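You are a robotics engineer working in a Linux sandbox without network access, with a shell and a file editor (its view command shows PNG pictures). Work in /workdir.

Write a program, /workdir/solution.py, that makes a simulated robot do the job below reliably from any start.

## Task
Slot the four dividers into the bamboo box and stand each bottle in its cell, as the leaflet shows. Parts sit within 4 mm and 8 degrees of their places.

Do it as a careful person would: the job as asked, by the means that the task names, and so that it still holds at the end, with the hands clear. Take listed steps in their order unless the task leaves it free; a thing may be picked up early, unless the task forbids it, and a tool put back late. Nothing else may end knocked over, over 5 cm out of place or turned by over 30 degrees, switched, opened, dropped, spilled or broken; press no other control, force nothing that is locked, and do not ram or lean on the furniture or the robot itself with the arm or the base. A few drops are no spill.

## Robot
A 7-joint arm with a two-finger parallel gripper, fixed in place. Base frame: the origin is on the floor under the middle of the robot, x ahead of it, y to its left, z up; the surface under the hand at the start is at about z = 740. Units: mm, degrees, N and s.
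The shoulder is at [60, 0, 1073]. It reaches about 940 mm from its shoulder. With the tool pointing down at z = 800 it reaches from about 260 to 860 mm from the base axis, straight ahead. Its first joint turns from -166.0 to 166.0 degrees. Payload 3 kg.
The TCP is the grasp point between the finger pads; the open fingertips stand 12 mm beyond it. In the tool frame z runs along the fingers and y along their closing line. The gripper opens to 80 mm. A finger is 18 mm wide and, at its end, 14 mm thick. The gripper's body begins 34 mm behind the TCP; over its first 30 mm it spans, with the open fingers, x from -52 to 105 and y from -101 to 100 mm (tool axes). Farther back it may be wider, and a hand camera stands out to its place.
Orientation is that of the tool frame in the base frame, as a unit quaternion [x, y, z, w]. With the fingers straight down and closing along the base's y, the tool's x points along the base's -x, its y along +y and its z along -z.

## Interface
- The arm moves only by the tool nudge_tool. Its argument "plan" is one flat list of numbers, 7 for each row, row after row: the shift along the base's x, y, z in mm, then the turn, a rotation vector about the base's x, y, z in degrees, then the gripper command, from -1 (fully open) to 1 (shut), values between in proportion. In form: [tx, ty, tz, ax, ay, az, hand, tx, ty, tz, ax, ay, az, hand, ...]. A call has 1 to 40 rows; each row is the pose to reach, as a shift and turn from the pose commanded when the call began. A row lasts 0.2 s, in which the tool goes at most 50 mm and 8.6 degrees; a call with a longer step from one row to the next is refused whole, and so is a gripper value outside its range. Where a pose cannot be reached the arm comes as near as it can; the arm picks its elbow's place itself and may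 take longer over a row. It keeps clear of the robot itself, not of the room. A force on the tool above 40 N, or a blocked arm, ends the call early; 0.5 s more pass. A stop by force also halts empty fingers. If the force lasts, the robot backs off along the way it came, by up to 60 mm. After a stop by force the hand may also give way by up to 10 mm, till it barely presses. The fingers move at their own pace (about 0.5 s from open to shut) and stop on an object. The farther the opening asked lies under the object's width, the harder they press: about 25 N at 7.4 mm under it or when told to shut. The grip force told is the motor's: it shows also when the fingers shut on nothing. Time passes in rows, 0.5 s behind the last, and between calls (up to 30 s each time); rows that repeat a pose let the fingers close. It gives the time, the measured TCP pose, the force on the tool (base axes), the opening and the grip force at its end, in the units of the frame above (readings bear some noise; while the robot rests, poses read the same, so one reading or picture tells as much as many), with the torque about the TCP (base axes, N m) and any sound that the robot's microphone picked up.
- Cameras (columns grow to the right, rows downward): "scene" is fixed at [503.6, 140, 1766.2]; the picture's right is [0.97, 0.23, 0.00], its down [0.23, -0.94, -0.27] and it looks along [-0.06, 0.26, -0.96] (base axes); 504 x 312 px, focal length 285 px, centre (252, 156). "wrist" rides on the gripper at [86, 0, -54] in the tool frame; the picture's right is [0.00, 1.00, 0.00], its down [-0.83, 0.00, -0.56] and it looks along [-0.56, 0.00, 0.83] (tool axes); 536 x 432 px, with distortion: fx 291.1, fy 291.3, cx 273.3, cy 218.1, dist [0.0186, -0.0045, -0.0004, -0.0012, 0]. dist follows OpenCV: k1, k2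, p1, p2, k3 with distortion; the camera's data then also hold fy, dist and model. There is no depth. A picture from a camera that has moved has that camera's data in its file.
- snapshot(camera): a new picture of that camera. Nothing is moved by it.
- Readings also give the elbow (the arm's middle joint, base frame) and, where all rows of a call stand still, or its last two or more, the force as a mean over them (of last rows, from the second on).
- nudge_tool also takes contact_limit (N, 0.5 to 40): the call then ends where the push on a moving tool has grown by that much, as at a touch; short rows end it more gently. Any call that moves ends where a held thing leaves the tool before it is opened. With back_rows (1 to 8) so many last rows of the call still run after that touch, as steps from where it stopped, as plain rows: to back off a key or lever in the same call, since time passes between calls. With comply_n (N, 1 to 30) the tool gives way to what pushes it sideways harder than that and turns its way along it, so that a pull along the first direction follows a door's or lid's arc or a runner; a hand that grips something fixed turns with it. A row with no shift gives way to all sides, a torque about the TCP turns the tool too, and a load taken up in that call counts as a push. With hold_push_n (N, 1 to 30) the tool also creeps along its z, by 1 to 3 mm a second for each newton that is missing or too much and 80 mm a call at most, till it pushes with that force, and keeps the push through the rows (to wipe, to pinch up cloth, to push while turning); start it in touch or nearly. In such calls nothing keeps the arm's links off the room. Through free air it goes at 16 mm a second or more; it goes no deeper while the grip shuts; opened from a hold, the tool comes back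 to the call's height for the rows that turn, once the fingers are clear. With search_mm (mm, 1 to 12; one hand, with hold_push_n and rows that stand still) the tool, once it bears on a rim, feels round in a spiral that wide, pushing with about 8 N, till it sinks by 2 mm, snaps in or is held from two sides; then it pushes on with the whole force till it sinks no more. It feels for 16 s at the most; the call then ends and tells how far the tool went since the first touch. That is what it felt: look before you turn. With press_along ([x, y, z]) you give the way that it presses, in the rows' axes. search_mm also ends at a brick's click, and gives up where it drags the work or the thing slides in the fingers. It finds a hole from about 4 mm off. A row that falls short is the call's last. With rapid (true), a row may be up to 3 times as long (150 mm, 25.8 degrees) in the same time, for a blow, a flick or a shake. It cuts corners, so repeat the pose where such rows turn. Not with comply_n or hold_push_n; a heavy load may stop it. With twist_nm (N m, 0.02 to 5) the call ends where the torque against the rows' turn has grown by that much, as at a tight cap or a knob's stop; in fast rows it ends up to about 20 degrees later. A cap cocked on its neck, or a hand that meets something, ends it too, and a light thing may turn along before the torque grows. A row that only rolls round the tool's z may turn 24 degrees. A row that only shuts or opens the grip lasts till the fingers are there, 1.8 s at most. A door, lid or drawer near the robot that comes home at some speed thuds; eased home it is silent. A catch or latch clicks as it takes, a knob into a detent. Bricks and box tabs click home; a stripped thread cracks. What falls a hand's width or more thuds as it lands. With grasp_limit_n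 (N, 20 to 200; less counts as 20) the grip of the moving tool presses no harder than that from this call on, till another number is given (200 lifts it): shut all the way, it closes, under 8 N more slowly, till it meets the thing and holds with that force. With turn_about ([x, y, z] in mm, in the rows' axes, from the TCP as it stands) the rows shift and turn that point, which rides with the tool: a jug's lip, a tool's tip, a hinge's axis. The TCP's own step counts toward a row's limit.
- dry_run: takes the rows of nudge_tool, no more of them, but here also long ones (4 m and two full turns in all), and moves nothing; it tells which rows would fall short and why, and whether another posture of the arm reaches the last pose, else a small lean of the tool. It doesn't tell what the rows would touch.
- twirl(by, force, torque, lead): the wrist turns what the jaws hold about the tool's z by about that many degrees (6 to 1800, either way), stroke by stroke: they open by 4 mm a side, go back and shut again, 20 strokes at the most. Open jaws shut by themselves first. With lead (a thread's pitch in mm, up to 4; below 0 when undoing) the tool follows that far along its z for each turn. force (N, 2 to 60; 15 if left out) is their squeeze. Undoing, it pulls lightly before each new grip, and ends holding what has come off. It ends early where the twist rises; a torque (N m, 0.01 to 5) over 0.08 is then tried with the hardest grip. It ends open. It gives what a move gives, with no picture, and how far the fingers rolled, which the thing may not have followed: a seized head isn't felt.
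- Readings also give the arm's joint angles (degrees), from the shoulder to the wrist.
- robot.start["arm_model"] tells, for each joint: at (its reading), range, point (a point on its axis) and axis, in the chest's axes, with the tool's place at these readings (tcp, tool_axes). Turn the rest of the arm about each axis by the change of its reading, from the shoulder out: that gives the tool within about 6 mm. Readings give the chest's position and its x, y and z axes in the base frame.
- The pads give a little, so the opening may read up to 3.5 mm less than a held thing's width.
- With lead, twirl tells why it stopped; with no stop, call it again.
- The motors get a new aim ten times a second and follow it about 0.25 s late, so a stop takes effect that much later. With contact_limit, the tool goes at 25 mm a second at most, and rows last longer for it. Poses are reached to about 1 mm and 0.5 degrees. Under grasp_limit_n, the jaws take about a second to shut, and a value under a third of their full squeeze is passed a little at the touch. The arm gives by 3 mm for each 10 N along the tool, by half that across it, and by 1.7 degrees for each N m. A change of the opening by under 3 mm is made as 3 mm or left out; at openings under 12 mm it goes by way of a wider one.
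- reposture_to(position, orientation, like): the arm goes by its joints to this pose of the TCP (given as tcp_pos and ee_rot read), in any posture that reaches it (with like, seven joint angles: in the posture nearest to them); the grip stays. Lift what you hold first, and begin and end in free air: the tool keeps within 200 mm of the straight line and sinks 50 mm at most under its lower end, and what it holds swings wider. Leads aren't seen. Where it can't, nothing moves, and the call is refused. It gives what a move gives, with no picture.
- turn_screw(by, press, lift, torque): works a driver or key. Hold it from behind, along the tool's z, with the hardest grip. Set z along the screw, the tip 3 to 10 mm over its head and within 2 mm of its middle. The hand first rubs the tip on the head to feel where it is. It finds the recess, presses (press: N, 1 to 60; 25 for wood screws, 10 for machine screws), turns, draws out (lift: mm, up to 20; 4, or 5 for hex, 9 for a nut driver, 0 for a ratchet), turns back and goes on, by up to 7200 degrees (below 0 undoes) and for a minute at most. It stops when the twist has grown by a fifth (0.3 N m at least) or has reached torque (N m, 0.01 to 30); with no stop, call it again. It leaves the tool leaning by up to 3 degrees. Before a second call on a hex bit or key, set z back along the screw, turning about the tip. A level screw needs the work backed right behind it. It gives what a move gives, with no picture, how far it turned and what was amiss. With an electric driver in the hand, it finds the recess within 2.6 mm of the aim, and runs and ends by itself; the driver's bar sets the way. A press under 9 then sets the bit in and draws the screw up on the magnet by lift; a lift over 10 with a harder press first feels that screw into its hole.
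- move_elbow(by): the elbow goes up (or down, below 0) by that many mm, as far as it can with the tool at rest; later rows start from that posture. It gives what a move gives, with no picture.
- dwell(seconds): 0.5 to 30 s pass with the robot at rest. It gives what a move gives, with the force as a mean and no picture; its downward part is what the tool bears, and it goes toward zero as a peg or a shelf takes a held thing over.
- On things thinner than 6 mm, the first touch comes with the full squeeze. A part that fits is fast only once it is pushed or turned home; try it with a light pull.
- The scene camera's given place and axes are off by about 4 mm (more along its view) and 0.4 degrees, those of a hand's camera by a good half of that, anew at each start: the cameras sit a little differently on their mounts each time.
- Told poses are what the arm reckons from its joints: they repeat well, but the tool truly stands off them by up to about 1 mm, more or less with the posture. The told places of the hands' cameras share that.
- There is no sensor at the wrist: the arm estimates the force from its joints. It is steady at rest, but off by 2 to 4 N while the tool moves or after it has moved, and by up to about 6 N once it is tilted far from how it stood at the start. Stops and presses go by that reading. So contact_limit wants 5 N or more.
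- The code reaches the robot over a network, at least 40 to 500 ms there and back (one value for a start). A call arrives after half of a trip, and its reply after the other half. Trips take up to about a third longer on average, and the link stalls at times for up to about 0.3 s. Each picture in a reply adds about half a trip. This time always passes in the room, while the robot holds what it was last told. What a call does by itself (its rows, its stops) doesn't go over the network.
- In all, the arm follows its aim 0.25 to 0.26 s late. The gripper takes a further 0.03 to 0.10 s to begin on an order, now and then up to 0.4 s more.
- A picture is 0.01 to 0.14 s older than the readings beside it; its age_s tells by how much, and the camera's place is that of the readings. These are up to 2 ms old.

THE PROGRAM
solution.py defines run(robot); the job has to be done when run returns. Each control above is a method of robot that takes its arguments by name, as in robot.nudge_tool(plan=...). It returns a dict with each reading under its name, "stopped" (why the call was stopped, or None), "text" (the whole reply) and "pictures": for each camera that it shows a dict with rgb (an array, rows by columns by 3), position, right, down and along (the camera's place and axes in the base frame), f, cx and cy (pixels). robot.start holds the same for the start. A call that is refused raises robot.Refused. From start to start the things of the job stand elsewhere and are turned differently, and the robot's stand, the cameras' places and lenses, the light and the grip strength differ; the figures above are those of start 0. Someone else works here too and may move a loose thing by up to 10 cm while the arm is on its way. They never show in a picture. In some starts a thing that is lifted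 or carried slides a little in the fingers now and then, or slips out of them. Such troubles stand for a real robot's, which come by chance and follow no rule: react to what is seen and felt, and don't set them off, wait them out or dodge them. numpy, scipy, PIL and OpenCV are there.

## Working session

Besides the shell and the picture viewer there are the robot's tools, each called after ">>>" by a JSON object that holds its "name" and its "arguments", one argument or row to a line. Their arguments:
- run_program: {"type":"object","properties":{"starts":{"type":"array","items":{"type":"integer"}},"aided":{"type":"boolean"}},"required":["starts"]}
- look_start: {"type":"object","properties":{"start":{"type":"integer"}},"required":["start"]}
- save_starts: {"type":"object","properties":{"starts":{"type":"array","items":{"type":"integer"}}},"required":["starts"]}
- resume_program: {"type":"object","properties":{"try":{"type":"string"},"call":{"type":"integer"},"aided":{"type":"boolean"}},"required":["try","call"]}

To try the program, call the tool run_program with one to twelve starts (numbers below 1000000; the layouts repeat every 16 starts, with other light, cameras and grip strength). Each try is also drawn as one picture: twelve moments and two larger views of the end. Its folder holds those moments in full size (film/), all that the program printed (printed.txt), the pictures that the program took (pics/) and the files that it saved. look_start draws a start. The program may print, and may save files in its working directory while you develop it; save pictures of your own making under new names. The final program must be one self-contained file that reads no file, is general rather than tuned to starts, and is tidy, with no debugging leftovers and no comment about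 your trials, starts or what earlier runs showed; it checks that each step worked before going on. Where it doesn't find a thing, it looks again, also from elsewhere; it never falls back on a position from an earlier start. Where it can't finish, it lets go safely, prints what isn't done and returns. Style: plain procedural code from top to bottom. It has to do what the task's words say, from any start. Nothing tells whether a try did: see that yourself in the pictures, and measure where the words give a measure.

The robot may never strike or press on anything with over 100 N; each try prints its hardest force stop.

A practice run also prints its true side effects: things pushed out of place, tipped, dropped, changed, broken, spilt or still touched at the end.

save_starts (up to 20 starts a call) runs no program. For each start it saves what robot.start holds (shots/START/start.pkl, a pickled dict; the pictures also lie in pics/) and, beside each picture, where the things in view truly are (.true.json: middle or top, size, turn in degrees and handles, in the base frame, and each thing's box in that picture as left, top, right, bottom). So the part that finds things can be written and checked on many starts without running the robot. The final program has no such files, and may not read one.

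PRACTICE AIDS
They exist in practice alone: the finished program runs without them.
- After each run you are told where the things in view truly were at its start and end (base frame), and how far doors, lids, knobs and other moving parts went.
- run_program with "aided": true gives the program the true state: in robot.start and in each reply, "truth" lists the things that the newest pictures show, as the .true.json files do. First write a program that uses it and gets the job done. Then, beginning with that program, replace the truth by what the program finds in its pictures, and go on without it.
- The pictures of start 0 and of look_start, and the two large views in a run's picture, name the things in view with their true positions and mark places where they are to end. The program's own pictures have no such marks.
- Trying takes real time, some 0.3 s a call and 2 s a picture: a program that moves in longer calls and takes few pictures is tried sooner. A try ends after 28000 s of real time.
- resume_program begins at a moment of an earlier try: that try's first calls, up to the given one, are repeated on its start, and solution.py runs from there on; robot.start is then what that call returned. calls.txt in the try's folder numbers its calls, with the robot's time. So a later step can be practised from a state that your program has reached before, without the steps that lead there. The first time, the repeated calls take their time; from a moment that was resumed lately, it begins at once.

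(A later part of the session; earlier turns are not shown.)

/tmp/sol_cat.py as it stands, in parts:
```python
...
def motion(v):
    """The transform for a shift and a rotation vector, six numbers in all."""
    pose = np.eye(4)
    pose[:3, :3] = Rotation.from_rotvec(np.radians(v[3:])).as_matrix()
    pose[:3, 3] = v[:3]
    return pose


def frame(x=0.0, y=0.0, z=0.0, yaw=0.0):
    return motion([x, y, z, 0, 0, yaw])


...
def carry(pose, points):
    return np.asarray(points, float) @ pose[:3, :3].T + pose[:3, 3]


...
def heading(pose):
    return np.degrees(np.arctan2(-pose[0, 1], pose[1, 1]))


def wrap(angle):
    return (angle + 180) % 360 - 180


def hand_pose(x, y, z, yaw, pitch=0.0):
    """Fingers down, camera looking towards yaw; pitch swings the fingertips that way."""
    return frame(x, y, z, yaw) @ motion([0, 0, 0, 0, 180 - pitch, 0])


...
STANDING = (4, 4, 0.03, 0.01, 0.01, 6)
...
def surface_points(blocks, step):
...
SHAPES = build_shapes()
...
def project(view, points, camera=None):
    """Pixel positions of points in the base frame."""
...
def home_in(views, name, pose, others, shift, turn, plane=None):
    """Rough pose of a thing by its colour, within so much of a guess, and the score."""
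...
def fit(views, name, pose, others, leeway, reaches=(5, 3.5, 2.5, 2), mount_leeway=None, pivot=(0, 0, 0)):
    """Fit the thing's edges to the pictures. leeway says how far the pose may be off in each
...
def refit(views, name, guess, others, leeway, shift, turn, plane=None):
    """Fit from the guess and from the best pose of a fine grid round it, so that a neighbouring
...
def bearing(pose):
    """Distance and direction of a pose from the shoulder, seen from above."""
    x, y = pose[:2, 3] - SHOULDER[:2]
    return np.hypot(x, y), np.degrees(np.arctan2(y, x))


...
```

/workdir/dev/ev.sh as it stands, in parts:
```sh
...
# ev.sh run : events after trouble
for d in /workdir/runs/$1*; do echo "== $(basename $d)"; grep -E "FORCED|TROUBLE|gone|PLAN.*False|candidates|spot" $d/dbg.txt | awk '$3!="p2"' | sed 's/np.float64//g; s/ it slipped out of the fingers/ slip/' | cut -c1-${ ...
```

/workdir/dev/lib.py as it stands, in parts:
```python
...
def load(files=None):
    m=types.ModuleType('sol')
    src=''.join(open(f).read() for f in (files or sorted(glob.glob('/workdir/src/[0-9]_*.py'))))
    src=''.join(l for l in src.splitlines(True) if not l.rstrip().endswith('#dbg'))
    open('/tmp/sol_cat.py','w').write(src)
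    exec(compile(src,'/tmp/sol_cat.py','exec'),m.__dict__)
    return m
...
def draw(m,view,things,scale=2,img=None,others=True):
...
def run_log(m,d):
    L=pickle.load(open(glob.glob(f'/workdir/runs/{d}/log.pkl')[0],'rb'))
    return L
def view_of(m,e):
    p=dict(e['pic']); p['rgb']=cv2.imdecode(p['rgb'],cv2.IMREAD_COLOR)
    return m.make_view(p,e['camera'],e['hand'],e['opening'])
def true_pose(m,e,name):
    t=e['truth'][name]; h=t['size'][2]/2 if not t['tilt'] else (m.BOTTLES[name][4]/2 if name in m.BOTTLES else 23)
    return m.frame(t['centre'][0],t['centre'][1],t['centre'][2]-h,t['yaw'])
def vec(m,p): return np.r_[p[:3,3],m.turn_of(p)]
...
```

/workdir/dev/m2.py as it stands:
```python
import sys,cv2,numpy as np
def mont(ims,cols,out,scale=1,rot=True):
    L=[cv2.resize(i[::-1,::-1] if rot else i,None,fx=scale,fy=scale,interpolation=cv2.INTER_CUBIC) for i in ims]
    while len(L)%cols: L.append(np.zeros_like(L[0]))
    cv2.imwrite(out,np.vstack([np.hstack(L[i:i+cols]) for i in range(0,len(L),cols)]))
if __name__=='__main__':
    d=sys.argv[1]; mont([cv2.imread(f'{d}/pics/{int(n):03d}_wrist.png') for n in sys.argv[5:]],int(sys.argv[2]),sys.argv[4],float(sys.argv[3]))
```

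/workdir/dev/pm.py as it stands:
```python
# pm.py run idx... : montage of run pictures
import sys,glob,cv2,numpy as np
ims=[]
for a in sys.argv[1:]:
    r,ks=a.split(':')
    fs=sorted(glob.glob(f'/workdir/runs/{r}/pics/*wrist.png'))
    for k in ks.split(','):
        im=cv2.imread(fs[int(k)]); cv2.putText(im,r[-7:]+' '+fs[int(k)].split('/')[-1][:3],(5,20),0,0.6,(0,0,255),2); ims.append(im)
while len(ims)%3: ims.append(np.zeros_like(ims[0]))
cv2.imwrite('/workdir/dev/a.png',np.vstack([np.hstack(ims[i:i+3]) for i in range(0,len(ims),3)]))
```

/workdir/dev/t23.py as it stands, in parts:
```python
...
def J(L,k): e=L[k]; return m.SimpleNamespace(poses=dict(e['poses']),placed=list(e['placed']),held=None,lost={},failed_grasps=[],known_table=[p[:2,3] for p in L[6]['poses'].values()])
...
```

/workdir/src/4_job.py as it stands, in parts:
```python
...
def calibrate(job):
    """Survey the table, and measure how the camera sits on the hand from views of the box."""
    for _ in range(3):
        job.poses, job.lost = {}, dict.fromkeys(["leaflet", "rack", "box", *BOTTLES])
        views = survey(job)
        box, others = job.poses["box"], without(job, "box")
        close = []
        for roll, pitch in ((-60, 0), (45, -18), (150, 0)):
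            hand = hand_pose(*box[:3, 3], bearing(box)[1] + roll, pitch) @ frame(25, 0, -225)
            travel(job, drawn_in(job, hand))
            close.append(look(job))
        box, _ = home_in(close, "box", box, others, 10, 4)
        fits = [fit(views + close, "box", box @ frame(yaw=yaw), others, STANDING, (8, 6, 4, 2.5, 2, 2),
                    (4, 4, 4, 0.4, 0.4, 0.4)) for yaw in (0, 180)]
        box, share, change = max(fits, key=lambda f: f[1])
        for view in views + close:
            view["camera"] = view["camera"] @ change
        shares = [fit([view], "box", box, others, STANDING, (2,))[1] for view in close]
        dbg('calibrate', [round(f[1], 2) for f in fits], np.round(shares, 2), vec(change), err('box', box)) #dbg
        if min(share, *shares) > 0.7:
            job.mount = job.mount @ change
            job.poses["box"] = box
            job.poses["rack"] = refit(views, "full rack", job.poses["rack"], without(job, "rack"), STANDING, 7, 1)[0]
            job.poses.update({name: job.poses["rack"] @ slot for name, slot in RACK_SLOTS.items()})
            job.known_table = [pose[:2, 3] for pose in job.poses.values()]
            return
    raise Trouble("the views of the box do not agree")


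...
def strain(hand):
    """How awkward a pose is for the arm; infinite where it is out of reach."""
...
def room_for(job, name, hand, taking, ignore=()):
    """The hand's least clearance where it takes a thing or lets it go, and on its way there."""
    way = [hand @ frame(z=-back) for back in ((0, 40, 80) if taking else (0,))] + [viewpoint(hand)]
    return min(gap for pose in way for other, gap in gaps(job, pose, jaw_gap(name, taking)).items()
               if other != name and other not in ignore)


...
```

```bash
cd /workdir; for s in 37 39; do grep -B7 -A1 "TROUBLE" runs/021_start$s/dbg.txt | cut -c1-260; echo; done
```

```text
280 c133 p35 move [ -0.3   0.5 -13.9  -0.    0.1   0.3] err [-0.51 -0.25 -0.5   0.22 -0.13  0.28] F [0.2, -1.4, -0.1] [ 37  55 -10  68   9  58 -38] w 45.8 
282 c134 p35 move [ -0.2  -0.1 -28.2  -0.    0.1   0.1] err [-0.19 -0.29  0.1  -0.1  -0.06 -0.04] F [0.7, -0.3, -0.9] [ 37  58 -11  67  12  56 -40] w 45.8 
283 c135 p35 move [0. 0. 0. 0. 0. 0.] err [-0.27  0.21  0.26 -0.06 -0.04 -0.12] F [1.2, -0.4, -0.8] [ 37  58 -11  67  12  56 -40] w 24.0 
283 c135 p35 shut 24.0 37.3 [1.2, -0.4, -0.8]
285 c136 p35 move [ 0.  0. 35.  0.  0. -0.] err [ 0.36  0.55 -0.03 -0.04 -0.03 -0.08] F [1.4, -1.4, -2.5] [ 38  55 -12  68  11  59 -39] w 24.0 
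285 c137 p35 TEXT [719.9, 381.5, 948.9] [0.6, -0.1, -0.4] stopped in row 4: the held thing left the tool; th []
287 c137 p35 move [ 0.   0.  96.1  0.   0.   0. ] err [ 0.06 -0.01  1.1   0.03 -0.11 -0.05] F [0.6, -0.1, -0.4] [ 37  48 -12  65   9  68 -39] w 0.0 stopped in row 4: the held thing left the tool; the commande
287 c137 p35 TROUBLE perfume it slipped out of the fingers
288 c138 p35 move [-60.6 -35.    1.1  -0.   -0.    0. ] err [-0.49  0.45  0.5   0.06  0.06 -0.  ] F [1.8, -1.3, -0.5] [ 40  33 -12  91   8  57 -39] w 0.0 
--
715 c328 p78 move [ -0.6  -0.1 -14.2  -0.1  -0.1  -0.1] err [ 0.05  0.06 -0.3   0.31  0.08  0.02] F [1.7, -0.4, -0.9] [  26   53  -11   72   10   56 -106] w 39.0 
716 c329 p78 move [  0.    0.  -28.1  -0.    0.1   0. ] err [ 0.11 -0.25  0.4   0.21  0.14  0.02] F [1.5, -0.4, -0.8] [  26   56  -10   71   10   54 -106] w 39.0 
718 c330 p78 move [0. 0. 0. 0. 0. 0.] err [ 0.37  0.12 -0.24 -0.15 -0.4   0.01] F [0.8, -0.3, 0.2] [  25   56  -10   70   11   54 -107] w 17.6 
718 c330 p78 shut 17.6 36.9 [0.8, -0.3, 0.2]
720 c331 p78 move [ 0.  0. 35. -0. -0.  0.] err [ 0.46  0.1   0.54 -0.1  -0.26  0.01] F [1.4, -1.1, -1.1] [  25   53  -10   71   10   57 -106] w 17.6 
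720 c332 p78 TEXT [774.1, 239.0, 950.6] [1.7, -1.0, -0.9] stopped in row 4: the held thing left the tool; th ['heard: thud']
721 c332 p78 move [  0.    0.  100.2   0.    0.   -0. ] err [ 0.06  0.27 -0.6  -0.06 -0.17  0.  ] F [1.7, -1.0, -0.9] [  25   45  -10   69    8   66 -105] w 0.0 stopped in row 4: the held thing left the tool; the commande
721 c332 p78 TROUBLE hair oil it slipped out of the fingers
723 c333 p78 move [-56.9 -19.    0.    0.   -0.1   0. ] err [ 0.25 -0.32  0.1  -0.02  0.1   0.  ] F [-0.2, -1.3, -0.6] [  27   33  -10   90    7   58 -106] w 0.0 

654 c290 p71 measure red polish 0.57 TRUE d=[-0.3 -0.6 -0. ] yaw=-0.7 tilt=0/0.0
656 c291 p71 move [  0.8  -0.3 -14.    0.    0.   -0.4] err [-0.67  0.08 -0.3  -0.1  -0.13  0.02] F [-0.3, -1.6, -0.2] [ 71  42 -16  93  15  46  37] w 36.0 
659 c292 p71 move [ -0.2  -0.1 -28.1  -0.    0.    0. ] err [ 0.01 -0.3  -0.2  -0.11 -0.01  0.02] F [0.2, -1.0, -0.4] [ 70  45 -15  93  16  44  36] w 36.0 
660 c293 p71 move [0. 0. 0. 0. 0. 0.] err [ 0.26  0.06 -0.13  0.05 -0.11  0.01] F [0.3, -0.8, -0.3] [ 70  45 -15  93  16  44  36] w 15.0 
660 c293 p71 shut 15.0 44.8 [0.3, -0.8, -0.3]
660 c294 p71 TEXT [436.9, 576.1, 846.2] [1.0, -0.8, -1.4] stopped in row 6: the held thing left the tool; th []
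662 c294 p71 move [ 0.  0. 35.  0.  0. -0.] err [ 0.37  0.08 -0.09  0.03 -0.07 -0.1 ] F [1.0, -0.8, -1.4] [ 70  42 -16  94  14  47  37] w 0.0 stopped in row 6: the held thing left the tool; the commande
662 c294 p71 TROUBLE red polish it slipped out of the fingers
664 c295 p71 move [ 0.  0. 35. -0.  0. -0.] err [ 0.04  0.31 -0.1  -0.11 -0.01  0.11] F [0.5, -0.3, 0.3] [ 71  38 -17  94  13  50  38] w 0.0 
--
713 c308 p75 move [0. 0. 0. 0. 0. 0.] err [-0.01 -0.25 -0.11  0.09  0.05 -0.04] F [0.3, 0.2, 0.2] [ 55  42  -4 107   8  30 -58] w 13.6 
713 c308 p75 shut 13.6 45.4 [0.3, 0.2, 0.2]
715 c309 p75 move [ 0.  0. 35. -0.  0.  0.] err [ 0.16 -0.02 -0.18  0.06  0.03 -0.03] F [0.3, -1.2, -1.0] [ 55  38  -4 108   8  33 -57] w 13.6 
717 c310 p75 move [  0.    0.  155.1   0.    0.   -0. ] err [ 0.48  0.27  0.48 -0.05  0.09 -0.02] F [1.8, -1.3, -1.4] [ 57  22  -6 108   5  49 -55] w 13.6 
719 c311 p75 move [ 101.6 -110.     0.2   -2.    -1.    32.5] err [ 0.02 -0.12 -0.3  -0.06  0.07  0.45] F [-0.4, -1.0, -0.4] [ 42  21  -5 108   2  51 -98] w 13.6 
719 c312 p75 TEXT [612.4, 427.6, 949.9] [0.0, -0.8, -0.1] stopped in row 3: the held thing left the tool; th ['heard: thud']
721 c312 p75 move [55.3 42.8 -0.1  0.1 -0.1  0.2] err [ 0.18  0.24  0.1  -0.44 -0.2   0.09] F [0.0, -0.8, -0.1] [ 42  33  -6  89   4  58 -99] w 0.0 stopped in row 3: the held thing left the tool; the commande
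721 c312 p75 TROUBLE red polish it slipped out of the fingers
723 c313 p75 move [-55.4 -42.8   0.1   0.2  -0.2   0. ] err [ 0.01 -0.07  0.5   0.    0.12  0.15] F [0.1, -1.4, 0.8] [ 43  21  -5 108   3  50 -99] w 0.0 
```

```bash
cd /workdir; cat dev/t23.py dev/t24.py; python3 dev/pm.py 021_start37:-2,-1 021_start39:-2,-1 020_start42:-4,-1 020_start43:3,4,5
```

```text
from lib import *
m=load()
def J(L,k): e=L[k]; return m.SimpleNamespace(poses=dict(e['poses']),placed=list(e['placed']),held=None,lost={},failed_grasps=[],known_table=[p[:2,3] for p in L[6]['poses'].values()])
def show(s,last):
    print('   ',s.name,'cost %.0f'%s.cost,last,'tilts',[round(np.degrees(np.arccos(np.clip(p[2,2],-1,1)))) for p in (s.start,s.goal,s.start@s.grasp@m.motion([0,0,0,180,0,0]),s.goal@s.grasp@m.motion([0,0,0,180,0,0]))],s.goal[:3,3].round(),np.round(m.wrist_of(s.start@s.grasp)),np.round(m.wrist_of(s.goal@s.grasp)))
if __name__=='__main__':
  for a in sys.argv[1:]:
    r,ks,name=a.split(':'); name=[n for n in NAMES if n.startswith(name)][0]
    L=run_log(m,r); ks=[int(k) for k in ks.split(',')]; V=[view_of(m,L[k]) for k in ks]; job=J(L,ks[-1]); job.lost={name:np.eye(4)}
    m.spot(job,V,name,L[ks[-1]]['truth'][name]['centre'][:2],150); print(a,job.poses[name][:3,3].round())
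    for i in range(8):
        t=time.time()
        try: s,last=m.plan_move(job,name)
        except m.Trouble as e: print(e); break
        show(s,(last,round(time.time()-t))); job.poses[s.name]=s.goal
        if last: break
from lib import *
m=load(); rng=np.random.default_rng(0)
runs=[r.split('/')[-1] for r in sorted(glob.glob('../runs/012_*')+glob.glob('../runs/017_*'))]
S={}
for r in runs:
    L=run_log(m,r); S[r]=dict(next(e for e in L if 'long divider' in e['poses'])['poses'])
def sets(name):
    l,w,b,c,H=m.BOTTLES[name]
    cap=lambda P,back=4.5,Y=range(0,360,10),z=H-12:[(m.hand_pose(0,0,z,y,p)@m.frame(z=-back),2*c) for y in Y for p in P]
    body=lambda P,z:[(m.hand_pose(0,0,z,y,p)@m.frame(z=-max((l if y%180==0 else w)/2-12,4.5)),w if y%180==0 else l) for y in range(0,360,90) for p in P]
    return {'base':cap((40,-40,46,-46,52,-52,70,-70,90)),'more':cap((60,-60,80,-80,100,-100,110,-110)),
            'bodymid':body((90,70,-70,110,-110,50,-50,130,-130),b/2),'bodyfoot':body((90,70,-70,110,-110,50,-50,130,-130),12)}
res=[]
t0=time.time()
while len(res)<150:
    P=dict(S[runs[rng.integers(len(runs))]]); k=rng.integers(8); name=list(m.BOTTLES)[k]
    for n in m.DIVIDERS+list(m.BOTTLES)[:k]: P[n]=P['box']@m.seats_of(n)[0]
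    a=P[name][:2,3]; b=(P['box']@m.seats_of(name)[0])[:2,3]
    xy=a+(b-a)*(0 if rng.random()<0.5 else rng.random())+rng.normal(0,55,2)
    pose=m.frame(*xy,740,rng.uniform(0,360))@m.rests_of(name)[1+(rng.random()<0.35)]
    del P[name]
    pts=m.carry(pose,m.surface_points(m.SHAPES[name],8))
    if min(m.depth_outside(m.carry(np.linalg.inv(p),pts),m.SHAPES[n]).min() for n,p in P.items())<0: continue
    for n in list(m.BOTTLES)[k+1:]: del P[n]
    job=m.SimpleNamespace(poses=P); row={}
    for key,G in sets(name).items():
        ok=False
        for g,th in sorted(G,key=lambda g:(pose@g[0])[2,2]):
            h=pose@g
            if m.strain(h)==np.inf or m.depth_outside(m.carry(g,m.HAND_POINTS),m.SHAPES[name]).min()<3: continue
            if all(min(m.gaps(job,p,min(th+22,80)).values())>2 for p in (h,h@m.frame(z=-40),h@m.frame(z=-80),m.viewpoint(h))): ok=True; break
        row[key]=ok
    row['r']=m.bearing(pose)[0]; res.append(row)
for keys in (['base'],['base','more'],['base','bodymid'],['bodymid'],['base','bodymid','bodyfoot'],['base','more','bodymid','bodyfoot']): print(keys,np.mean([any(r[k] for k in keys) for r in res]))
print([round(r['r']) for r in res if not any(r[k] for k in ('base','more','bodymid','bodyfoot'))],time.time()-t0)
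```

View /workdir/dev/a.png

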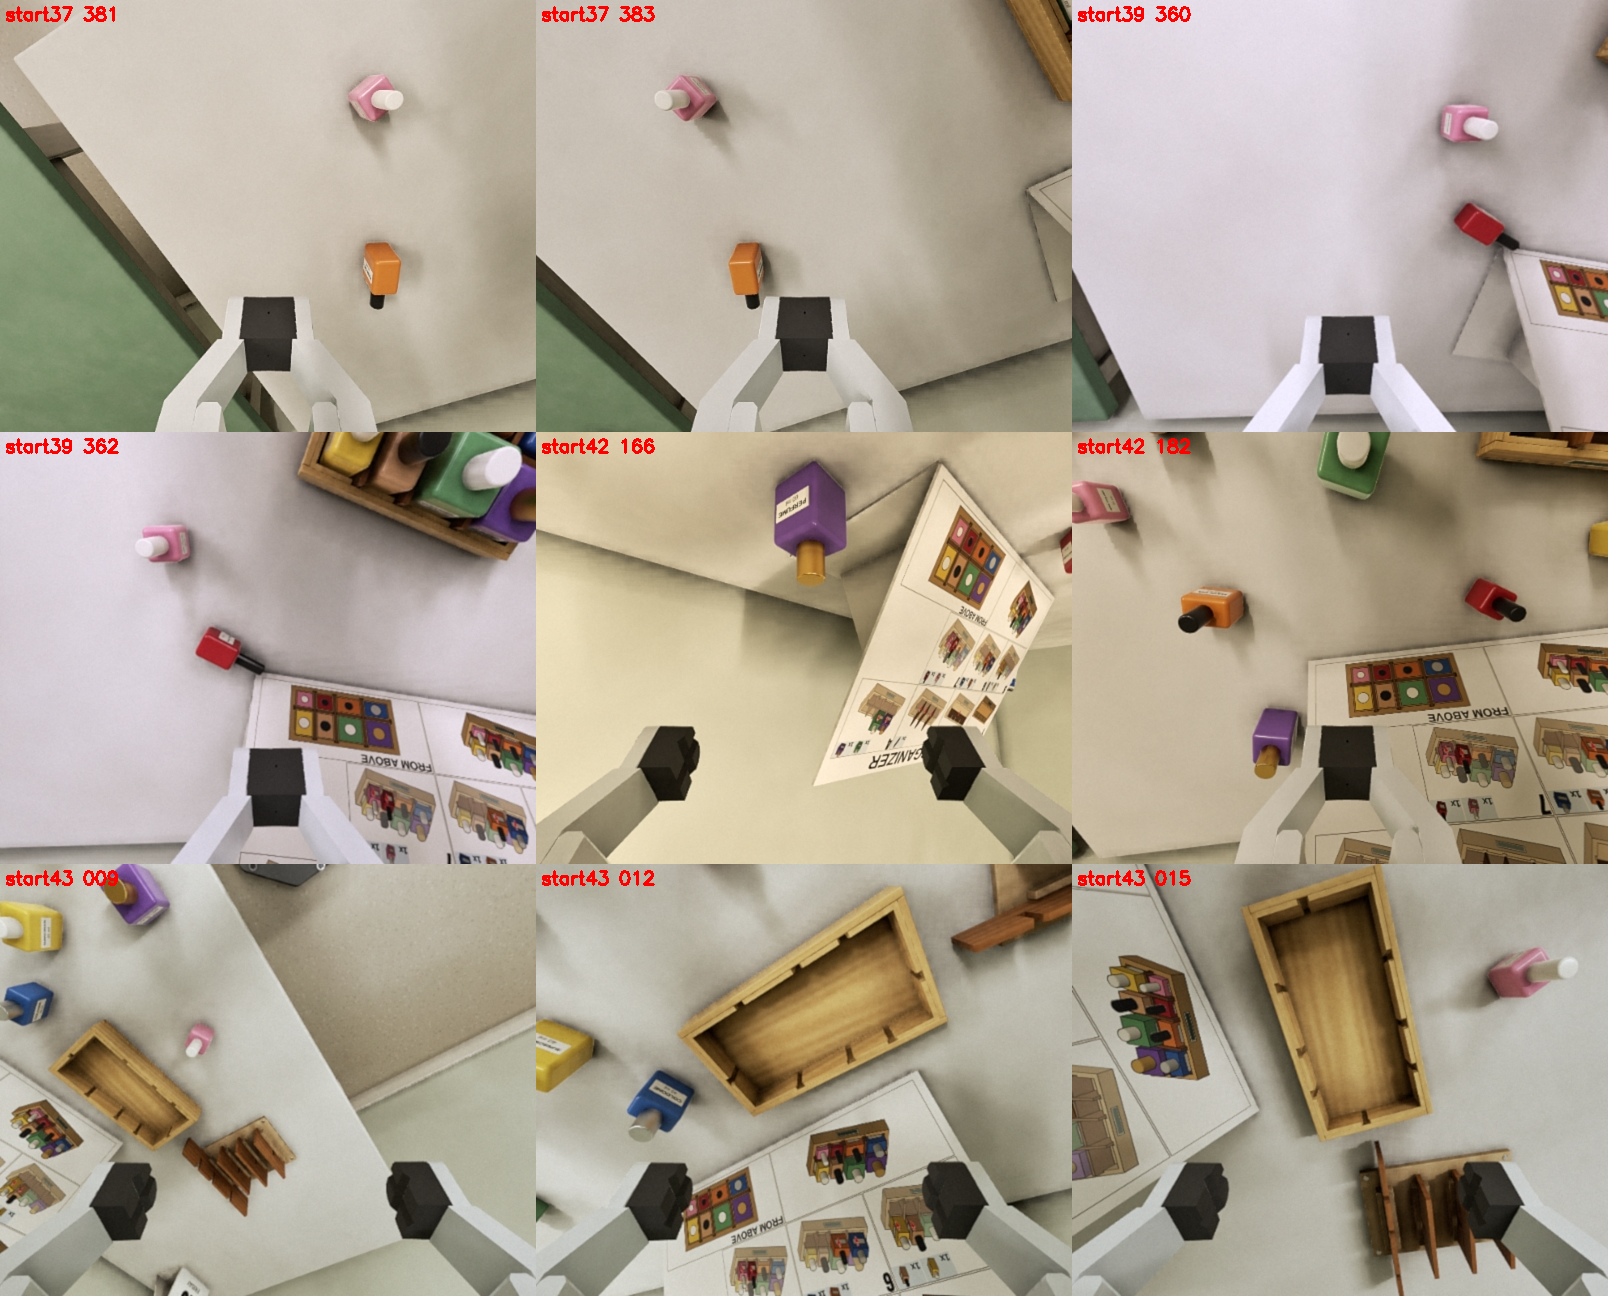

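```bash
cd /workdir/dev; cat > t25.py <<'EOF'
from lib import *
m=load(); L=run_log(m,'021_start43')
V=[view_of(m,e) for e in L[:6]]; e=L[5]; T=true_pose(m,e,'box'); others={n:p for n,p in e['poses'].items() if n!='box'}
box,_=m.home_in(V[3:],'box',e['poses']['box'],others,10,4); print('home',vec(m,np.linalg.inv(T)@box))
ML=(4,4,4,.4,.4,.4)
for nm,start,R in (('true',T,(8,6,4,2.5,2,2)),('true long',T,(8,8,8,6,6,6,4,4,4,2.5,2,2)),('box',box,(8,6,4,2.5,2,2)),('box long',box,(8,8,8,6,6,6,4,4,4,2.5,2,2)),('box wide',box,(14,12,10,8,6,4,2.5,2,2))):
  for yaw in (0,180):
    b,s,ch=m.fit(V,'box',start@m.frame(yaw=yaw),others,m.STANDING,R,ML)
    sh=[m.fit([{**v,'camera':v['camera']@ch}],'box',b,others,m.STANDING,(2,))[1] for v in V]
    print(nm,yaw,round(s,2),np.round(sh,2),vec(m,ch),vec(m,np.linalg.inv(T)@b))
for v in V[2:]:
    b,s=m.refit([v],'box',T,others,(4,4,4,1,1,1),10,2); print(round(s,2),vec(m,np.linalg.inv(T)@b))
ims=[draw(m,v,{'box':T},1) for v in V]
cv2.imwrite('a.png',np.vstack([np.hstack(ims[:3]),np.hstack(ims[3:])]))
EOF
python3 t25.py; grep -h calibrate ../runs/0[12]*/dbg.txt | sed 's/np.float64//g' | cut -d' ' -f4- | sort -u | cut -c1-140 | head -50
```

```text
home [-0.26 -5.38  0.02  0.    0.   -0.56]
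true 0 0.93 [0.94 0.91 0.9  0.9  0.97 0.97] [1.87 1.83 2.3  0.1  0.17 0.12] [-0.53 -0.82  0.01 -0.   -0.   -0.06]
true 180 0.82 [0.87 0.81 0.78 0.78 0.8  0.86] [1.8  1.83 2.24 0.1  0.19 0.12] [ -0.5   -0.82   0.01  -0.     0.   179.95]
true long 0 0.93 [0.94 0.91 0.9  0.9  0.97 0.97] [1.87 1.83 2.3  0.1  0.17 0.12] [-0.53 -0.82  0.01 -0.   -0.   -0.06]
true long 180 0.82 [0.87 0.81 0.79 0.78 0.8  0.86] [1.81 1.83 2.24 0.1  0.19 0.12] [ -0.51  -0.82   0.01  -0.     0.   179.95]
box 0 0.72 [0.88 0.82 0.86 0.33 0.95 0.67] [-3.77 -6.41  0.55 -0.91  0.16  0.62] [-5.4  -4.75  0.02  0.   -0.   -0.6 ]
box 180 0.66 [0.82 0.73 0.74 0.36 0.79 0.69] [-3.76 -6.37  0.5  -0.9   0.15  0.62] [ -5.43  -4.75   0.02  -0.    -0.   179.39]
box long 0 0.72 [0.88 0.82 0.86 0.32 0.95 0.68] [-3.65 -6.37  0.51 -0.9   0.14  0.62] [-5.45 -4.74  0.02  0.   -0.   -0.59]
box long 180 0.66 [0.82 0.73 0.74 0.35 0.79 0.69] [-3.73 -6.36  0.49 -0.9   0.15  0.62] [ -5.44  -4.74   0.02  -0.    -0.   179.39]
box wide 0 0.93 [0.94 0.91 0.9  0.9  0.96 0.97] [1.87 1.84 2.29 0.1  0.17 0.12] [-0.53 -0.82  0.03 -0.   -0.   -0.06]
box wide 180 0.82 [0.87 0.81 0.78 0.78 0.79 0.86] [1.81 1.84 2.23 0.1  0.19 0.12] [ -0.51  -0.82   0.02  -0.     0.   179.95]
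0.9 [-4.31 -3.22  1.76 -0.49 -0.   -0.05]
0.91 [-1.77  2.63  0.93  0.21  0.4  -0.16]
0.96 [-3.51 -2.97  1.7  -0.09 -0.06 -0.01]
0.96 [ 2.47 -3.17  0.67 -0.24 -0.27  0.03]
calibrate [(0.68), (0.63)] [0.44 0.93 0.64] [-4.44 -6.42  0.95 -0.97  0.32  0.62] TRUE d=[-4.8 -4.8  0. ] yaw=-0.6 tilt=0/0.0
calibrate [(0.72), (0.66)] [0.33 0.95 0.67] [-3.77 -6.41  0.55 -0.91  0.16  0.62] TRUE d=[-5.4 -4.8  0. ] yaw=-0.6 tilt=0/0.0
calibrate [(0.78), (0.73)] [0.46 0.95 0.69] [ 1.57  0.87 -1.95 -0.3  -0.05  0.26] TRUE d=[-2.6 -2.3 -0. ] yaw=-0.2 tilt=0/0.0
calibrate [(0.79), (0.63)] [0.63 0.96 0.69] [-1.64 -2.53  1.76 -0.45  0.26  0.43] TRUE d=[-2.8 -3.   0. ] yaw=-0.5 tilt=0/0.0
calibrate [(0.86), (0.78)] [0.9  0.93 0.86] [ 0.8  -1.02  0.35 -0.32  0.05  0.06] TRUE d=[-0.4 -0.4  0. ] yaw=0.4 tilt=0/0.0
calibrate [(0.87), (0.77)] [0.81 0.94 0.95] [ 0.2  -0.94 -2.77  0.08 -0.05 -0.12] TRUE d=[ 0.7  0.8 -0. ] yaw=0.1 tilt=0/0.0
calibrate [(0.87), (0.78)] [0.89 0.95 0.86] [ 0.69 -0.95  0.29 -0.32  0.07  0.05] TRUE d=[-0.5 -0.4  0. ] yaw=0.4 tilt=0/0.0
calibrate [(0.89), (0.79)] [0.89 0.93 0.92] [ 2.91  1.44  4.17 -0.12 -0.01 -0.08] TRUE d=[-0.8  0.4  0. ] yaw=0.3 tilt=0/0.0
calibrate [(0.89), (0.81)] [0.95 0.95 0.81] [ 2.26  0.73 -1.15  0.06 -0.32 -0.1 ] TRUE d=[-0.1 -0.6 -0. ] yaw=-0.1 tilt=0/0.0
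calibrate [(0.89), (0.82)] [0.96 0.96 0.82] [ 0.3  -0.79  1.91  0.14 -0.13  0.34] TRUE d=[0.2 0.3 0. ] yaw=-0.1 tilt=0/0.0
calibrate [(0.9), (0.79)] [0.84 0.94 0.94] [ 1.33 -2.75 -1.57 -0.03 -0.03 -0.25] TRUE d=[ 0.1 -0.1 -0. ] yaw=0.0 tilt=0/0.0
calibrate [(0.9), (0.79)] [0.85 0.94 0.91] [ 1.32 -2.63 -1.52 -0.02 -0.03 -0.27] TRUE d=[ 0.1 -0.1 -0. ] yaw=0.0 tilt=0/0.0
calibrate [(0.9), (0.79)] [0.87 0.96 0.97] [ 0.28 -1.7  -4.63  0.29  0.03  0.15] TRUE d=[ 0.6 -0.3 -0. ] yaw=0.5 tilt=0/0.0
calibrate [(0.9), (0.81)] [0.95 0.95 0.8 ] [ 2.3   0.54 -1.18  0.02 -0.33 -0.09] TRUE d=[-0.2 -0.7 -0. ] yaw=-0.1 tilt=0/0.0
calibrate [(0.9), (0.82)] [0.96 0.96 0.95] [ 2.5   0.79 -1.84 -0.03  0.08  0.1 ] TRUE d=[ 0.2 -0.5 -0. ] yaw=-0.1 tilt=0/0.0
calibrate [(0.91), (0.82)] [0.93 0.95 0.86] [3.1  0.94 1.33 0.07 0.03 0.12] TRUE d=[ 0.1  0.8 -0. ] yaw=0.1 tilt=0/0.0
calibrate [(0.91), (0.83)] [0.93 0.96 0.87] [ 3.29  0.76  1.35  0.04 -0.    0.13] TRUE d=[ 0.1  0.7 -0. ] yaw=0.1 tilt=0/0.0
calibrate [(0.91), (0.83)] [0.97 0.95 0.88] [-0.59 -1.25 -3.66 -0.12 -0.06  0.13] TRUE d=[ 0.5 -0.3 -0. ] yaw=0.1 tilt=0/0.0
calibrate [(0.91), (0.83)] [0.97 0.95 0.94] [ 2.32  0.22 -1.8  -0.12  0.11  0.1 ] TRUE d=[ 0.3 -0.5 -0. ] yaw=-0.1 tilt=0/0.0
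calibrate [(0.92), (0.82)] [0.91 0.95 0.97] [ 0.81 -0.6   0.6  -0.05  0.06 -0.33] TRUE d=[ 1.2 -0.2  0. ] yaw=0.5 tilt=0/0.0
calibrate [(0.92), (0.82)] [0.91 0.97 0.97] [ 0.76 -0.57  0.61 -0.05  0.08 -0.3 ] TRUE d=[ 1.3 -0.3  0. ] yaw=0.5 tilt=0/0.0
calibrate [(0.92), (0.82)] [0.92 0.95 0.95] [ 3.06  0.34  4.24  0.09 -0.05 -0.05] TRUE d=[-2.  -0.2  0. ] yaw=-0.3 tilt=0/0.0
calibrate [(0.92), (0.83)] [0.86 0.96 0.96] [ 0.87  0.21 -1.39 -0.02  0.13 -0.25] TRUE d=[ 1.1 -0.4 -0. ] yaw=0.1 tilt=0/0.0
calibrate [(0.92), (0.83)] [0.94 0.95 0.95] [ 1.97  0.01 -0.46 -0.12 -0.18  0.03] TRUE d=[ 0.3 -0.4  0. ] yaw=0.3 tilt=0/0.0
calibrate [(0.92), (0.83)] [0.94 0.97 0.95] [ 1.82 -0.15 -0.48 -0.15 -0.16  0.04] TRUE d=[ 0.3 -0.4  0. ] yaw=0.3 tilt=0/0.0
calibrate [(0.92), (0.83)] [0.95 0.96 0.92] [ 0.69 -0.67 -2.39  0.08  0.23  0.06] TRUE d=[-0.5 -0.  -0. ] yaw=0.3 tilt=0/0.0
calibrate [(0.92), (0.83)] [0.95 0.96 0.94] [ 0.6  -0.79 -2.53  0.05  0.24  0.07] TRUE d=[-0.6 -0.  -0. ] yaw=0.3 tilt=0/0.0
calibrate [(0.92), (0.84)] [0.93 0.96 0.96] [ 1.95 -0.04 -0.39 -0.12 -0.18  0.03] TRUE d=[ 0.3 -0.3  0. ] yaw=0.3 tilt=0/0.0
calibrate [(0.92), (0.85)] [0.98 0.96 0.97] [ 3.89 -0.08 -0.8   0.13  0.22  0.14] TRUE d=[-0.   0.1 -0. ] yaw=-0.5 tilt=0/0.0
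calibrate [(0.93), (0.82)] [0.9  0.95 0.94] [ 2.11 -0.93 -4.88  0.12 -0.09 -0.06] TRUE d=[-0.1  0.6 -0. ] yaw=-0.4 tilt=0/0.0
calibrate [(0.93), (0.82)] [0.9  0.97 0.96] [-0.43 -0.44  0.65  0.11  0.03 -0.17] TRUE d=[-0.4 -0.1  0. ] yaw=0.3 tilt=0/0.0
calibrate [(0.93), (0.82)] [0.93 0.95 0.96] [ 0.32 -3.72  1.08  0.06  0.28 -0.01] TRUE d=[-0.7 -1.   0. ] yaw=0.2 tilt=0/0.0
calibrate [(0.93), (0.83)] [0.91 0.96 0.96] [ 3.36  0.23 -1.42 -0.2  -0.18  0.2 ] TRUE d=[-0.3  0.1  0. ] yaw=-0.3 tilt=0/0.0
calibrate [(0.93), (0.83)] [0.91 0.96 0.96] [ 3.6   0.38 -1.29 -0.18 -0.22  0.16] TRUE d=[-0.3  0.1  0. ] yaw=-0.3 tilt=0/0.0
calibrate [(0.93), (0.83)] [0.92 0.96 0.97] [ 0.84 -0.4   0.63 -0.    0.07 -0.28] TRUE d=[ 1.2 -0.2  0. ] yaw=0.5 tilt=0/0.0
calibrate [(0.93), (0.83)] [0.93 0.97 0.96] [ 0.35  3.11 -1.27  0.02  0.17 -0.  ] TRUE d=[-0.7 -0.1  0. ] yaw=-0.2 tilt=0/0.0
calibrate [(0.93), (0.84)] [0.96 0.95 0.89] [ 0.07  0.05 -1.94 -0.01 -0.26  0.15] TRUE d=[ 2.2 -0.3 -0. ] yaw=-0.1 tilt=0/0.0
calibrate [(0.93), (0.85)] [0.93 0.96 0.94] [ 1.74 -2.05 -1.53 -0.16  0.14  0.2 ] TRUE d=[ 0.3 -0.3  0. ] yaw=0.4 tilt=0/0.0
calibrate [(0.93), (0.85)] [0.94 0.96 0.93] [ 1.72 -2.03 -1.53 -0.15  0.14  0.19] TRUE d=[ 0.4 -0.3  0. ] yaw=0.4 tilt=0/0.0
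calibrate [(0.93), (0.85)] [0.97 0.97 0.91] [-0.17 -2.17 -0.12 -0.31  0.2  -0.15] TRUE d=[-0.4  0.7  0. ] yaw=-0.1 tilt=0/0.0
calibrate [(0.93), (0.85)] [0.97 0.97 0.93] [ 2.72  0.98 -1.33 -0.22  0.04 -0.07] TRUE d=[-0.7  0.3  0. ] yaw=0.4 tilt=0/0.0
calibrate [(0.94), (0.84)] [0.93 0.96 0.95] [ 1.04 -1.35  1.53  0.01  0.06 -0.2 ] TRUE d=[0.6 0.1 0. ] yaw=-0.3 tilt=0/0.0
calibrate [(0.94), (0.86)] [0.94 0.96 0.97] [ 1.13 -2.83  2.31 -0.2  -0.14 -0.12] TRUE d=[ 1.  -0.2  0. ] yaw=-0.4 tilt=0/0.0
calibrate [(0.94), (0.86)] [0.96 0.97 0.97] [ 1.17 -1.61 -6.98 -0.19 -0.03 -0.16] TRUE d=[-0.3  0.2 -0. ] yaw=0.0 tilt=0/0.0
calibrate [(0.94), (0.86)] [0.97 0.97 0.89] [ 2.54 -0.77  0.22 -0.36 -0.06 -0.1 ] TRUE d=[-0.6 -0.1  0. ] yaw=-0.1 tilt=0/0.0
calibrate [(0.94), (0.86)] [0.97 0.97 0.89] [ 2.56 -0.58  0.27 -0.32 -0.06 -0.14] TRUE d=[-0.6 -0.1  0. ] yaw=-0.0 tilt=0/0.0
calibrate [(0.95), (0.84)] [0.9  0.95 0.96] [ 2.29 -0.92 -5.01  0.1  -0.08 -0.07] TRUE d=[-0.2  0.7 -0. ] yaw=-0.3 tilt=0/0.0
calibrate [(0.95), (0.85)] [0.95 0.95 0.96] [ 5.41  2.12 -0.62 -0.06 -0.21  0.1 ] TRUE d=[-0.  -1.1  0. ] yaw=-0.0 tilt=0/0.0
calibrate [(0.95), (0.86)] [0.96 0.97 0.96] [ 1.18 -1.53 -6.9  -0.18 -0.02 -0.19] TRUE d=[-0.3  0.2 -0. ] yaw=0.1 tilt=0/0.0
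calibrate [(0.95), (0.88)] [0.97 0.94 0.94] [ 0.32  0.33 -4.08  0.26  0.02 -0.14] TRUE d=[-0.1  0.3 -0. ] yaw=-0.5 tilt=0/0.0
```

```bash
cd /workdir/dev; cat > t26.py <<'EOF'
from lib import *
import itertools
m=load(); ML=(4,4,4,.4,.4,.4)
for r in ['021_start43','021_start34','021_start37']+[x.split('/')[-1] for x in sorted(glob.glob('../runs/01*start30')+glob.glob('../runs/012*'))]:
    L=run_log(m,r); V=[view_of(m,e) for e in L[:6]]; e=L[5]; T=true_pose(m,e,'box'); others={n:p for n,p in e['poses'].items() if n!='box'}
    if 'box' not in e['poses']: continue
    box,_=m.home_in(V[3:],'box',e['poses']['box'],others,10,4); t=time.time()
    out=[]
    for R in ((8,6,4,2.5,2,2),(14,11,8,6,4,2.5,2,2)):
        out.append([round(float(m.fit(V,'box',box@m.frame(x,y),others,m.STANDING,R,ML)[1]),2) for x,y in ((0,0),(5,5),(5,-5),(-5,5),(-5,-5))])
    print(r,vec(m,np.linalg.inv(T)@box)[[0,1,5]],out,round(time.time()-t))
EOF
python3 t26.py
```

```text
021_start43 [-0.26 -5.38 -0.56] [[0.72, 0.93, 0.5, 0.93, 0.57], [0.93, 0.93, 0.63, 0.93, 0.7]] 6
021_start34 [-0.59 -1.61  0.57] [[0.9, 0.9, 0.71, 0.9, 0.71], [0.9, 0.9, 0.9, 0.9, 0.9]] 6
021_start37 [-1.48  0.46  0.2 ] [[0.93, 0.93, 0.94, 0.93, 0.93], [0.93, 0.93, 0.93, 0.93, 0.93]] 6
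012_start16 [-1.09  1.36 -0.5 ] [[0.93, 0.93, 0.93, 0.81, 0.93], [0.93, 0.93, 0.93, 0.93, 0.93]] 6
012_start20 [-1.52 -0.26  0.4 ] [[0.86, 0.86, 0.86, 0.71, 0.74], [0.86, 0.86, 0.86, 0.86, 0.86]] 6
012_start21 [-2.09  0.59  0.1 ] [[0.92, 0.92, 0.92, 0.92, 0.82], [0.92, 0.92, 0.92, 0.92, 0.92]] 6
012_start22 [ 0.66  0.76 -0.02] [[0.9, 0.9, 0.9, 0.9, 0.9], [0.9, 0.9, 0.9, 0.9, 0.9]] 6
012_start23 [-0.94  1.3   0.17] [[0.96, 0.76, 0.96, 0.75, 0.96], [0.96, 0.96, 0.96, 0.96, 0.96]] 6
012_start25 [ 0.31 -1.16 -0.58] [[0.92, 0.72, 0.75, 0.71, 0.71], [0.92, 0.92, 0.92, 0.92, 0.92]] 5
012_start29 [-0.83  0.4  -1.17] [[0.94, 0.94, 0.94, 0.81, 0.94], [0.94, 0.94, 0.94, 0.94, 0.94]] 6
012_start31 [0.61 1.39 0.79] [[0.89, 0.79, 0.89, 0.89, 0.89], [0.89, 0.89, 0.89, 0.89, 0.89]] 6
017_start30 [-2.19 -2.68 -1.85] [[0.78, 0.95, 0.7, 0.95, 0.78], [0.95, 0.95, 0.95, 0.95, 0.78]] 6
```

```bash
cd /workdir; python3 - <<'EOF'
import re
p='src/4_job.py'; s=open(p).read()
old=s[s.index('        fits = [fit(views + close'):s.index('        box, share, change = max(fits')]
new='''        fits = [fit(views + close, "box", box @ frame(x, y, 0, yaw), others, STANDING,
                    (14, 11, 8, 6, 4, 2.5, 2, 2), (4, 4, 4, 0.4, 0.4, 0.4))
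                for x, y, yaw in itertools.product((-4, 4), (-4, 4), (0, 180))]
'''
s=s.replace(old,new).replace("[round(f[1], 2) for f in fits]","np.round([f[1] for f in fits], 2)")
open(p,'w').write(s)
EOF
cp -r src dev/src_v3; grep -E "PLAN|grasp" runs/021_start42/dbg.txt | cut -c1-150 | sed -n 9,14p; cd dev; cat > t27.py <<'EOF'
from lib import *
from t23 import J
m=load(); L=run_log(m,'021_start42')
k=next(i for i,e in enumerate(L) if len(e['placed'])==4); job=J(L,k); P=job.poses['perfume']; print(vec(m,P),m.bearing(P), m.carry(np.linalg.inv(job.poses['leaflet']),P[:3,3]+[0,0,80]), vec(m,job.poses['leaflet']))
b=m.bearing(P)[1]
print('     '+' '.join('%4d'%y for y in range(-60,61,8)))
for pitch in (20,24,28,32,36,40,44,48,52,56,60,-20,-28,-36,-44,-52,-60):
    row=[]
    for y in range(-60,61,8):
        h=m.hand_pose(*P[:2,3],740+79,b+y+(180 if pitch<0 else 0),pitch)
        row.append('   .' if m.strain(h)==np.inf else '%4d'%m.room_for(job,'perfume',h,True))
    print('%4d'%pitch,' '.join(row))
e=L[2]; v=view_of(m,L[k+1]); 
ims=[]
for j in (0,1,k+1):
    v=view_of(m,L[j]); im=draw(m,v,{},1)
    for q in m.project(v,m.carry(job.poses['leaflet'],m.surface_points(m.SHAPES['leaflet'],1000))): cv2.circle(im,tuple(int(x) for x in q),3,(0,0,255),-1)
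    ims.append(im)
cv2.imwrite('a.png',np.hstack(ims))
EOF
python3 t27.py
```

```text
273 c129 p33 PLAN perfume cost 30 True tilts [0, 0] [305. 484. 748.] [710.  25.  42.] [539.  44. 101.]
273 c129 p33 grasp perfume [ -0.  -0. -79.   0. -44.  -0.] 50 roll 49
334 c160 p39 PLAN cleanser cost 0 True tilts [0, 0] [276. 533. 748.] [479.  31.  11.] [488.  33.  68.]
334 c160 p39 grasp cleanser [ -0.   0. -89.   0.   0.   0.] 60 roll 34
380 c184 p45 PLAN foundation cost 0 True tilts [0, 0] [251. 575. 748.] [435.  27.  17.] [519.  36.  14.]
380 c184 p45 grasp foundation [ -0.   0. -87.  -0.   0.   0.] -80 roll 28
[762.15 494.59 740.     0.    -0.    34.37] (np.float64(858.8579605470197), np.float64(35.16027236164478)) [257.04  35.1  105.71] [523.71 621.65 746.   -28.36  12.04 -44.92]
      -60  -52  -44  -36  -28  -20  -12   -4    4   12   20   28   36   44   52   60
  20    .    .    .    .    .    .  -52  -45  -33  -22    .    .    .    .    .    .
  24    .    .    .    .  -57  -53  -51  -42  -30  -20  -12   -7    .    .    .    .
  28    .    .    .  -57  -57  -54  -52  -40  -28  -17  -11   -5   -2    .    .    .
  32    .    .  -55  -58  -57  -53  -49  -38  -25  -15   -9   -4   -1    2    .    .
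  36    .    .  -56  -59  -58  -54  -47  -35  -23  -13   -6   -4    0    3    .    .
  40    .    .  -58  -60  -59  -53  -45  -33  -21  -11   -6   -3    0    3    .    .
  44    .  -65  -59  -61  -59  -53  -43  -31  -19   -9   -5   -2    0    3    4    .
  48    .  -64  -59  -62  -60  -52    .    .    .    .   -5   -2    1    3    4    .
  52    .  -66  -58  -62  -61    .    .    .    .    .    .   -1    2    3    4    .
  56    .  -66  -58  -63  -63    .    .    .    .    .    .   -1    2    3    4    .
  60    .    .    .    .    .    .    .    .    .    .    .    .    .    .    .    .
 -20    .    .    .    .    .    .  -52  -45  -33  -22    .    .    .    .    .    .
 -28    .    .    .  -57  -57  -54  -52  -40  -28  -17    .    .    .    .    .    .
 -36    .    .  -56  -59  -58  -54  -47  -35  -23    .    .    .    .    .    .    .
 -44    .  -65  -59  -61  -59  -53  -43  -31  -19    .    .    .    .    .    .    .
 -52    .  -66  -58  -62  -61    .    .    .    .    .    .    .    .    .    .    .
 -60    .  -66  -60  -64  -63  -51    .    .    .    .    .    .    .    .    .    .
```

View /workdir/dev/a.png

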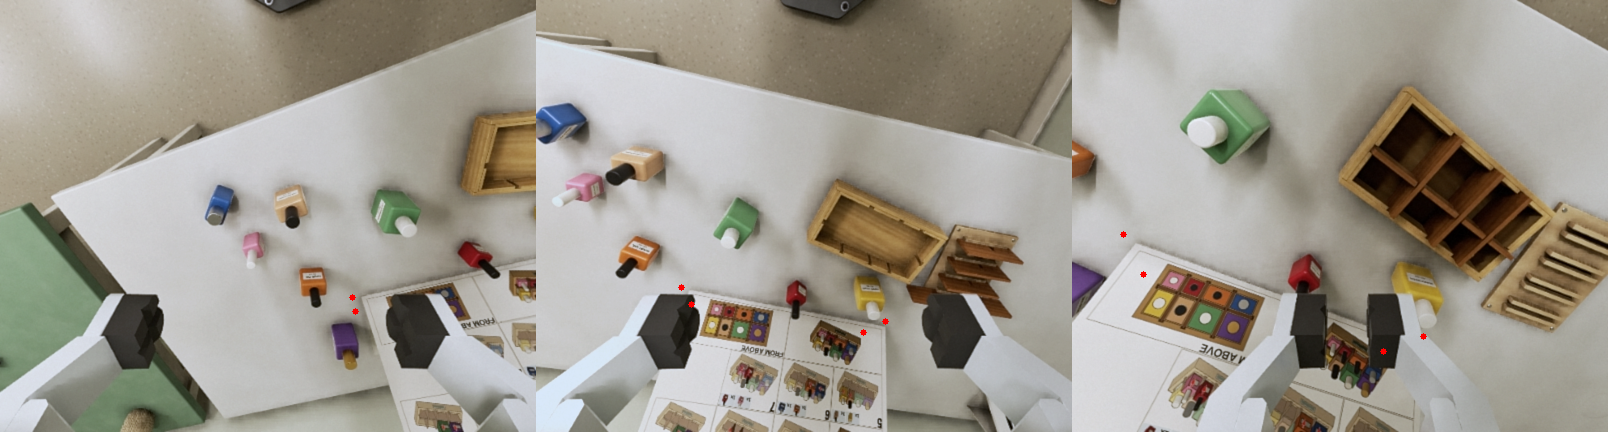

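```bash
cd /workdir/dev; cat > t28.py <<'EOF'
from lib import *
import json
m=load()
TL={}
for s in range(16):
    for f in glob.glob(f'../shots/{s}/pics/*.true.json'):
        for t in json.load(open(f))['things']:
            if 'leaf' in t['name']: TL[s]=t
print(TL.keys()); print(list(TL.values())[0])
for r in sorted(glob.glob('../runs/01[2579]*/log.pkl')+glob.glob('../runs/021*/log.pkl')):
    r=r.split('/')[2]; s=int(r.split('start')[1])%16
    if s not in TL: continue
    L=run_log(m,r); P=next(e for e in L if 'leaflet' in e['poses'])['poses']['leaflet']; t=TL[s]
    T=m.frame(*t['centre'],t['yaw'])
    print(r,m.carry(np.linalg.inv(T),m.carry(P,(0,0,148.5))).round(1),round(m.wrap(m.heading(P@m.motion([0,0,0,30,0,0]))-t['yaw']),1))
EOF
python3 t28.py
```

```text
dict_keys([11, 12, 13, 15])
{'name': 'leaflet', 'centre': [798.0, 246.0, 873.0], 'size': [420.0, 193.0, 265.0], 'yaw': -80.0, 'tilt': 0, 'foot_top_z': [740.0, 1005.0], 'box': [141, 44, 267, 171]}
012_start29 [  8.1 -15.7   1.6] 0.0
012_start31 [  4.1 -18.5   1.6] 1.0
015_start27 [  9.5 -17.8   1.6] 0.0
015_start28 [  8.5 -19.2   1.6] -0.0
017_start27 [  9.5 -17.8   1.6] 0.0
017_start28 [ 10.  -20.5   1.6] -0.0
021_start43 [ 10.  -21.    1.6] 0.0
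```

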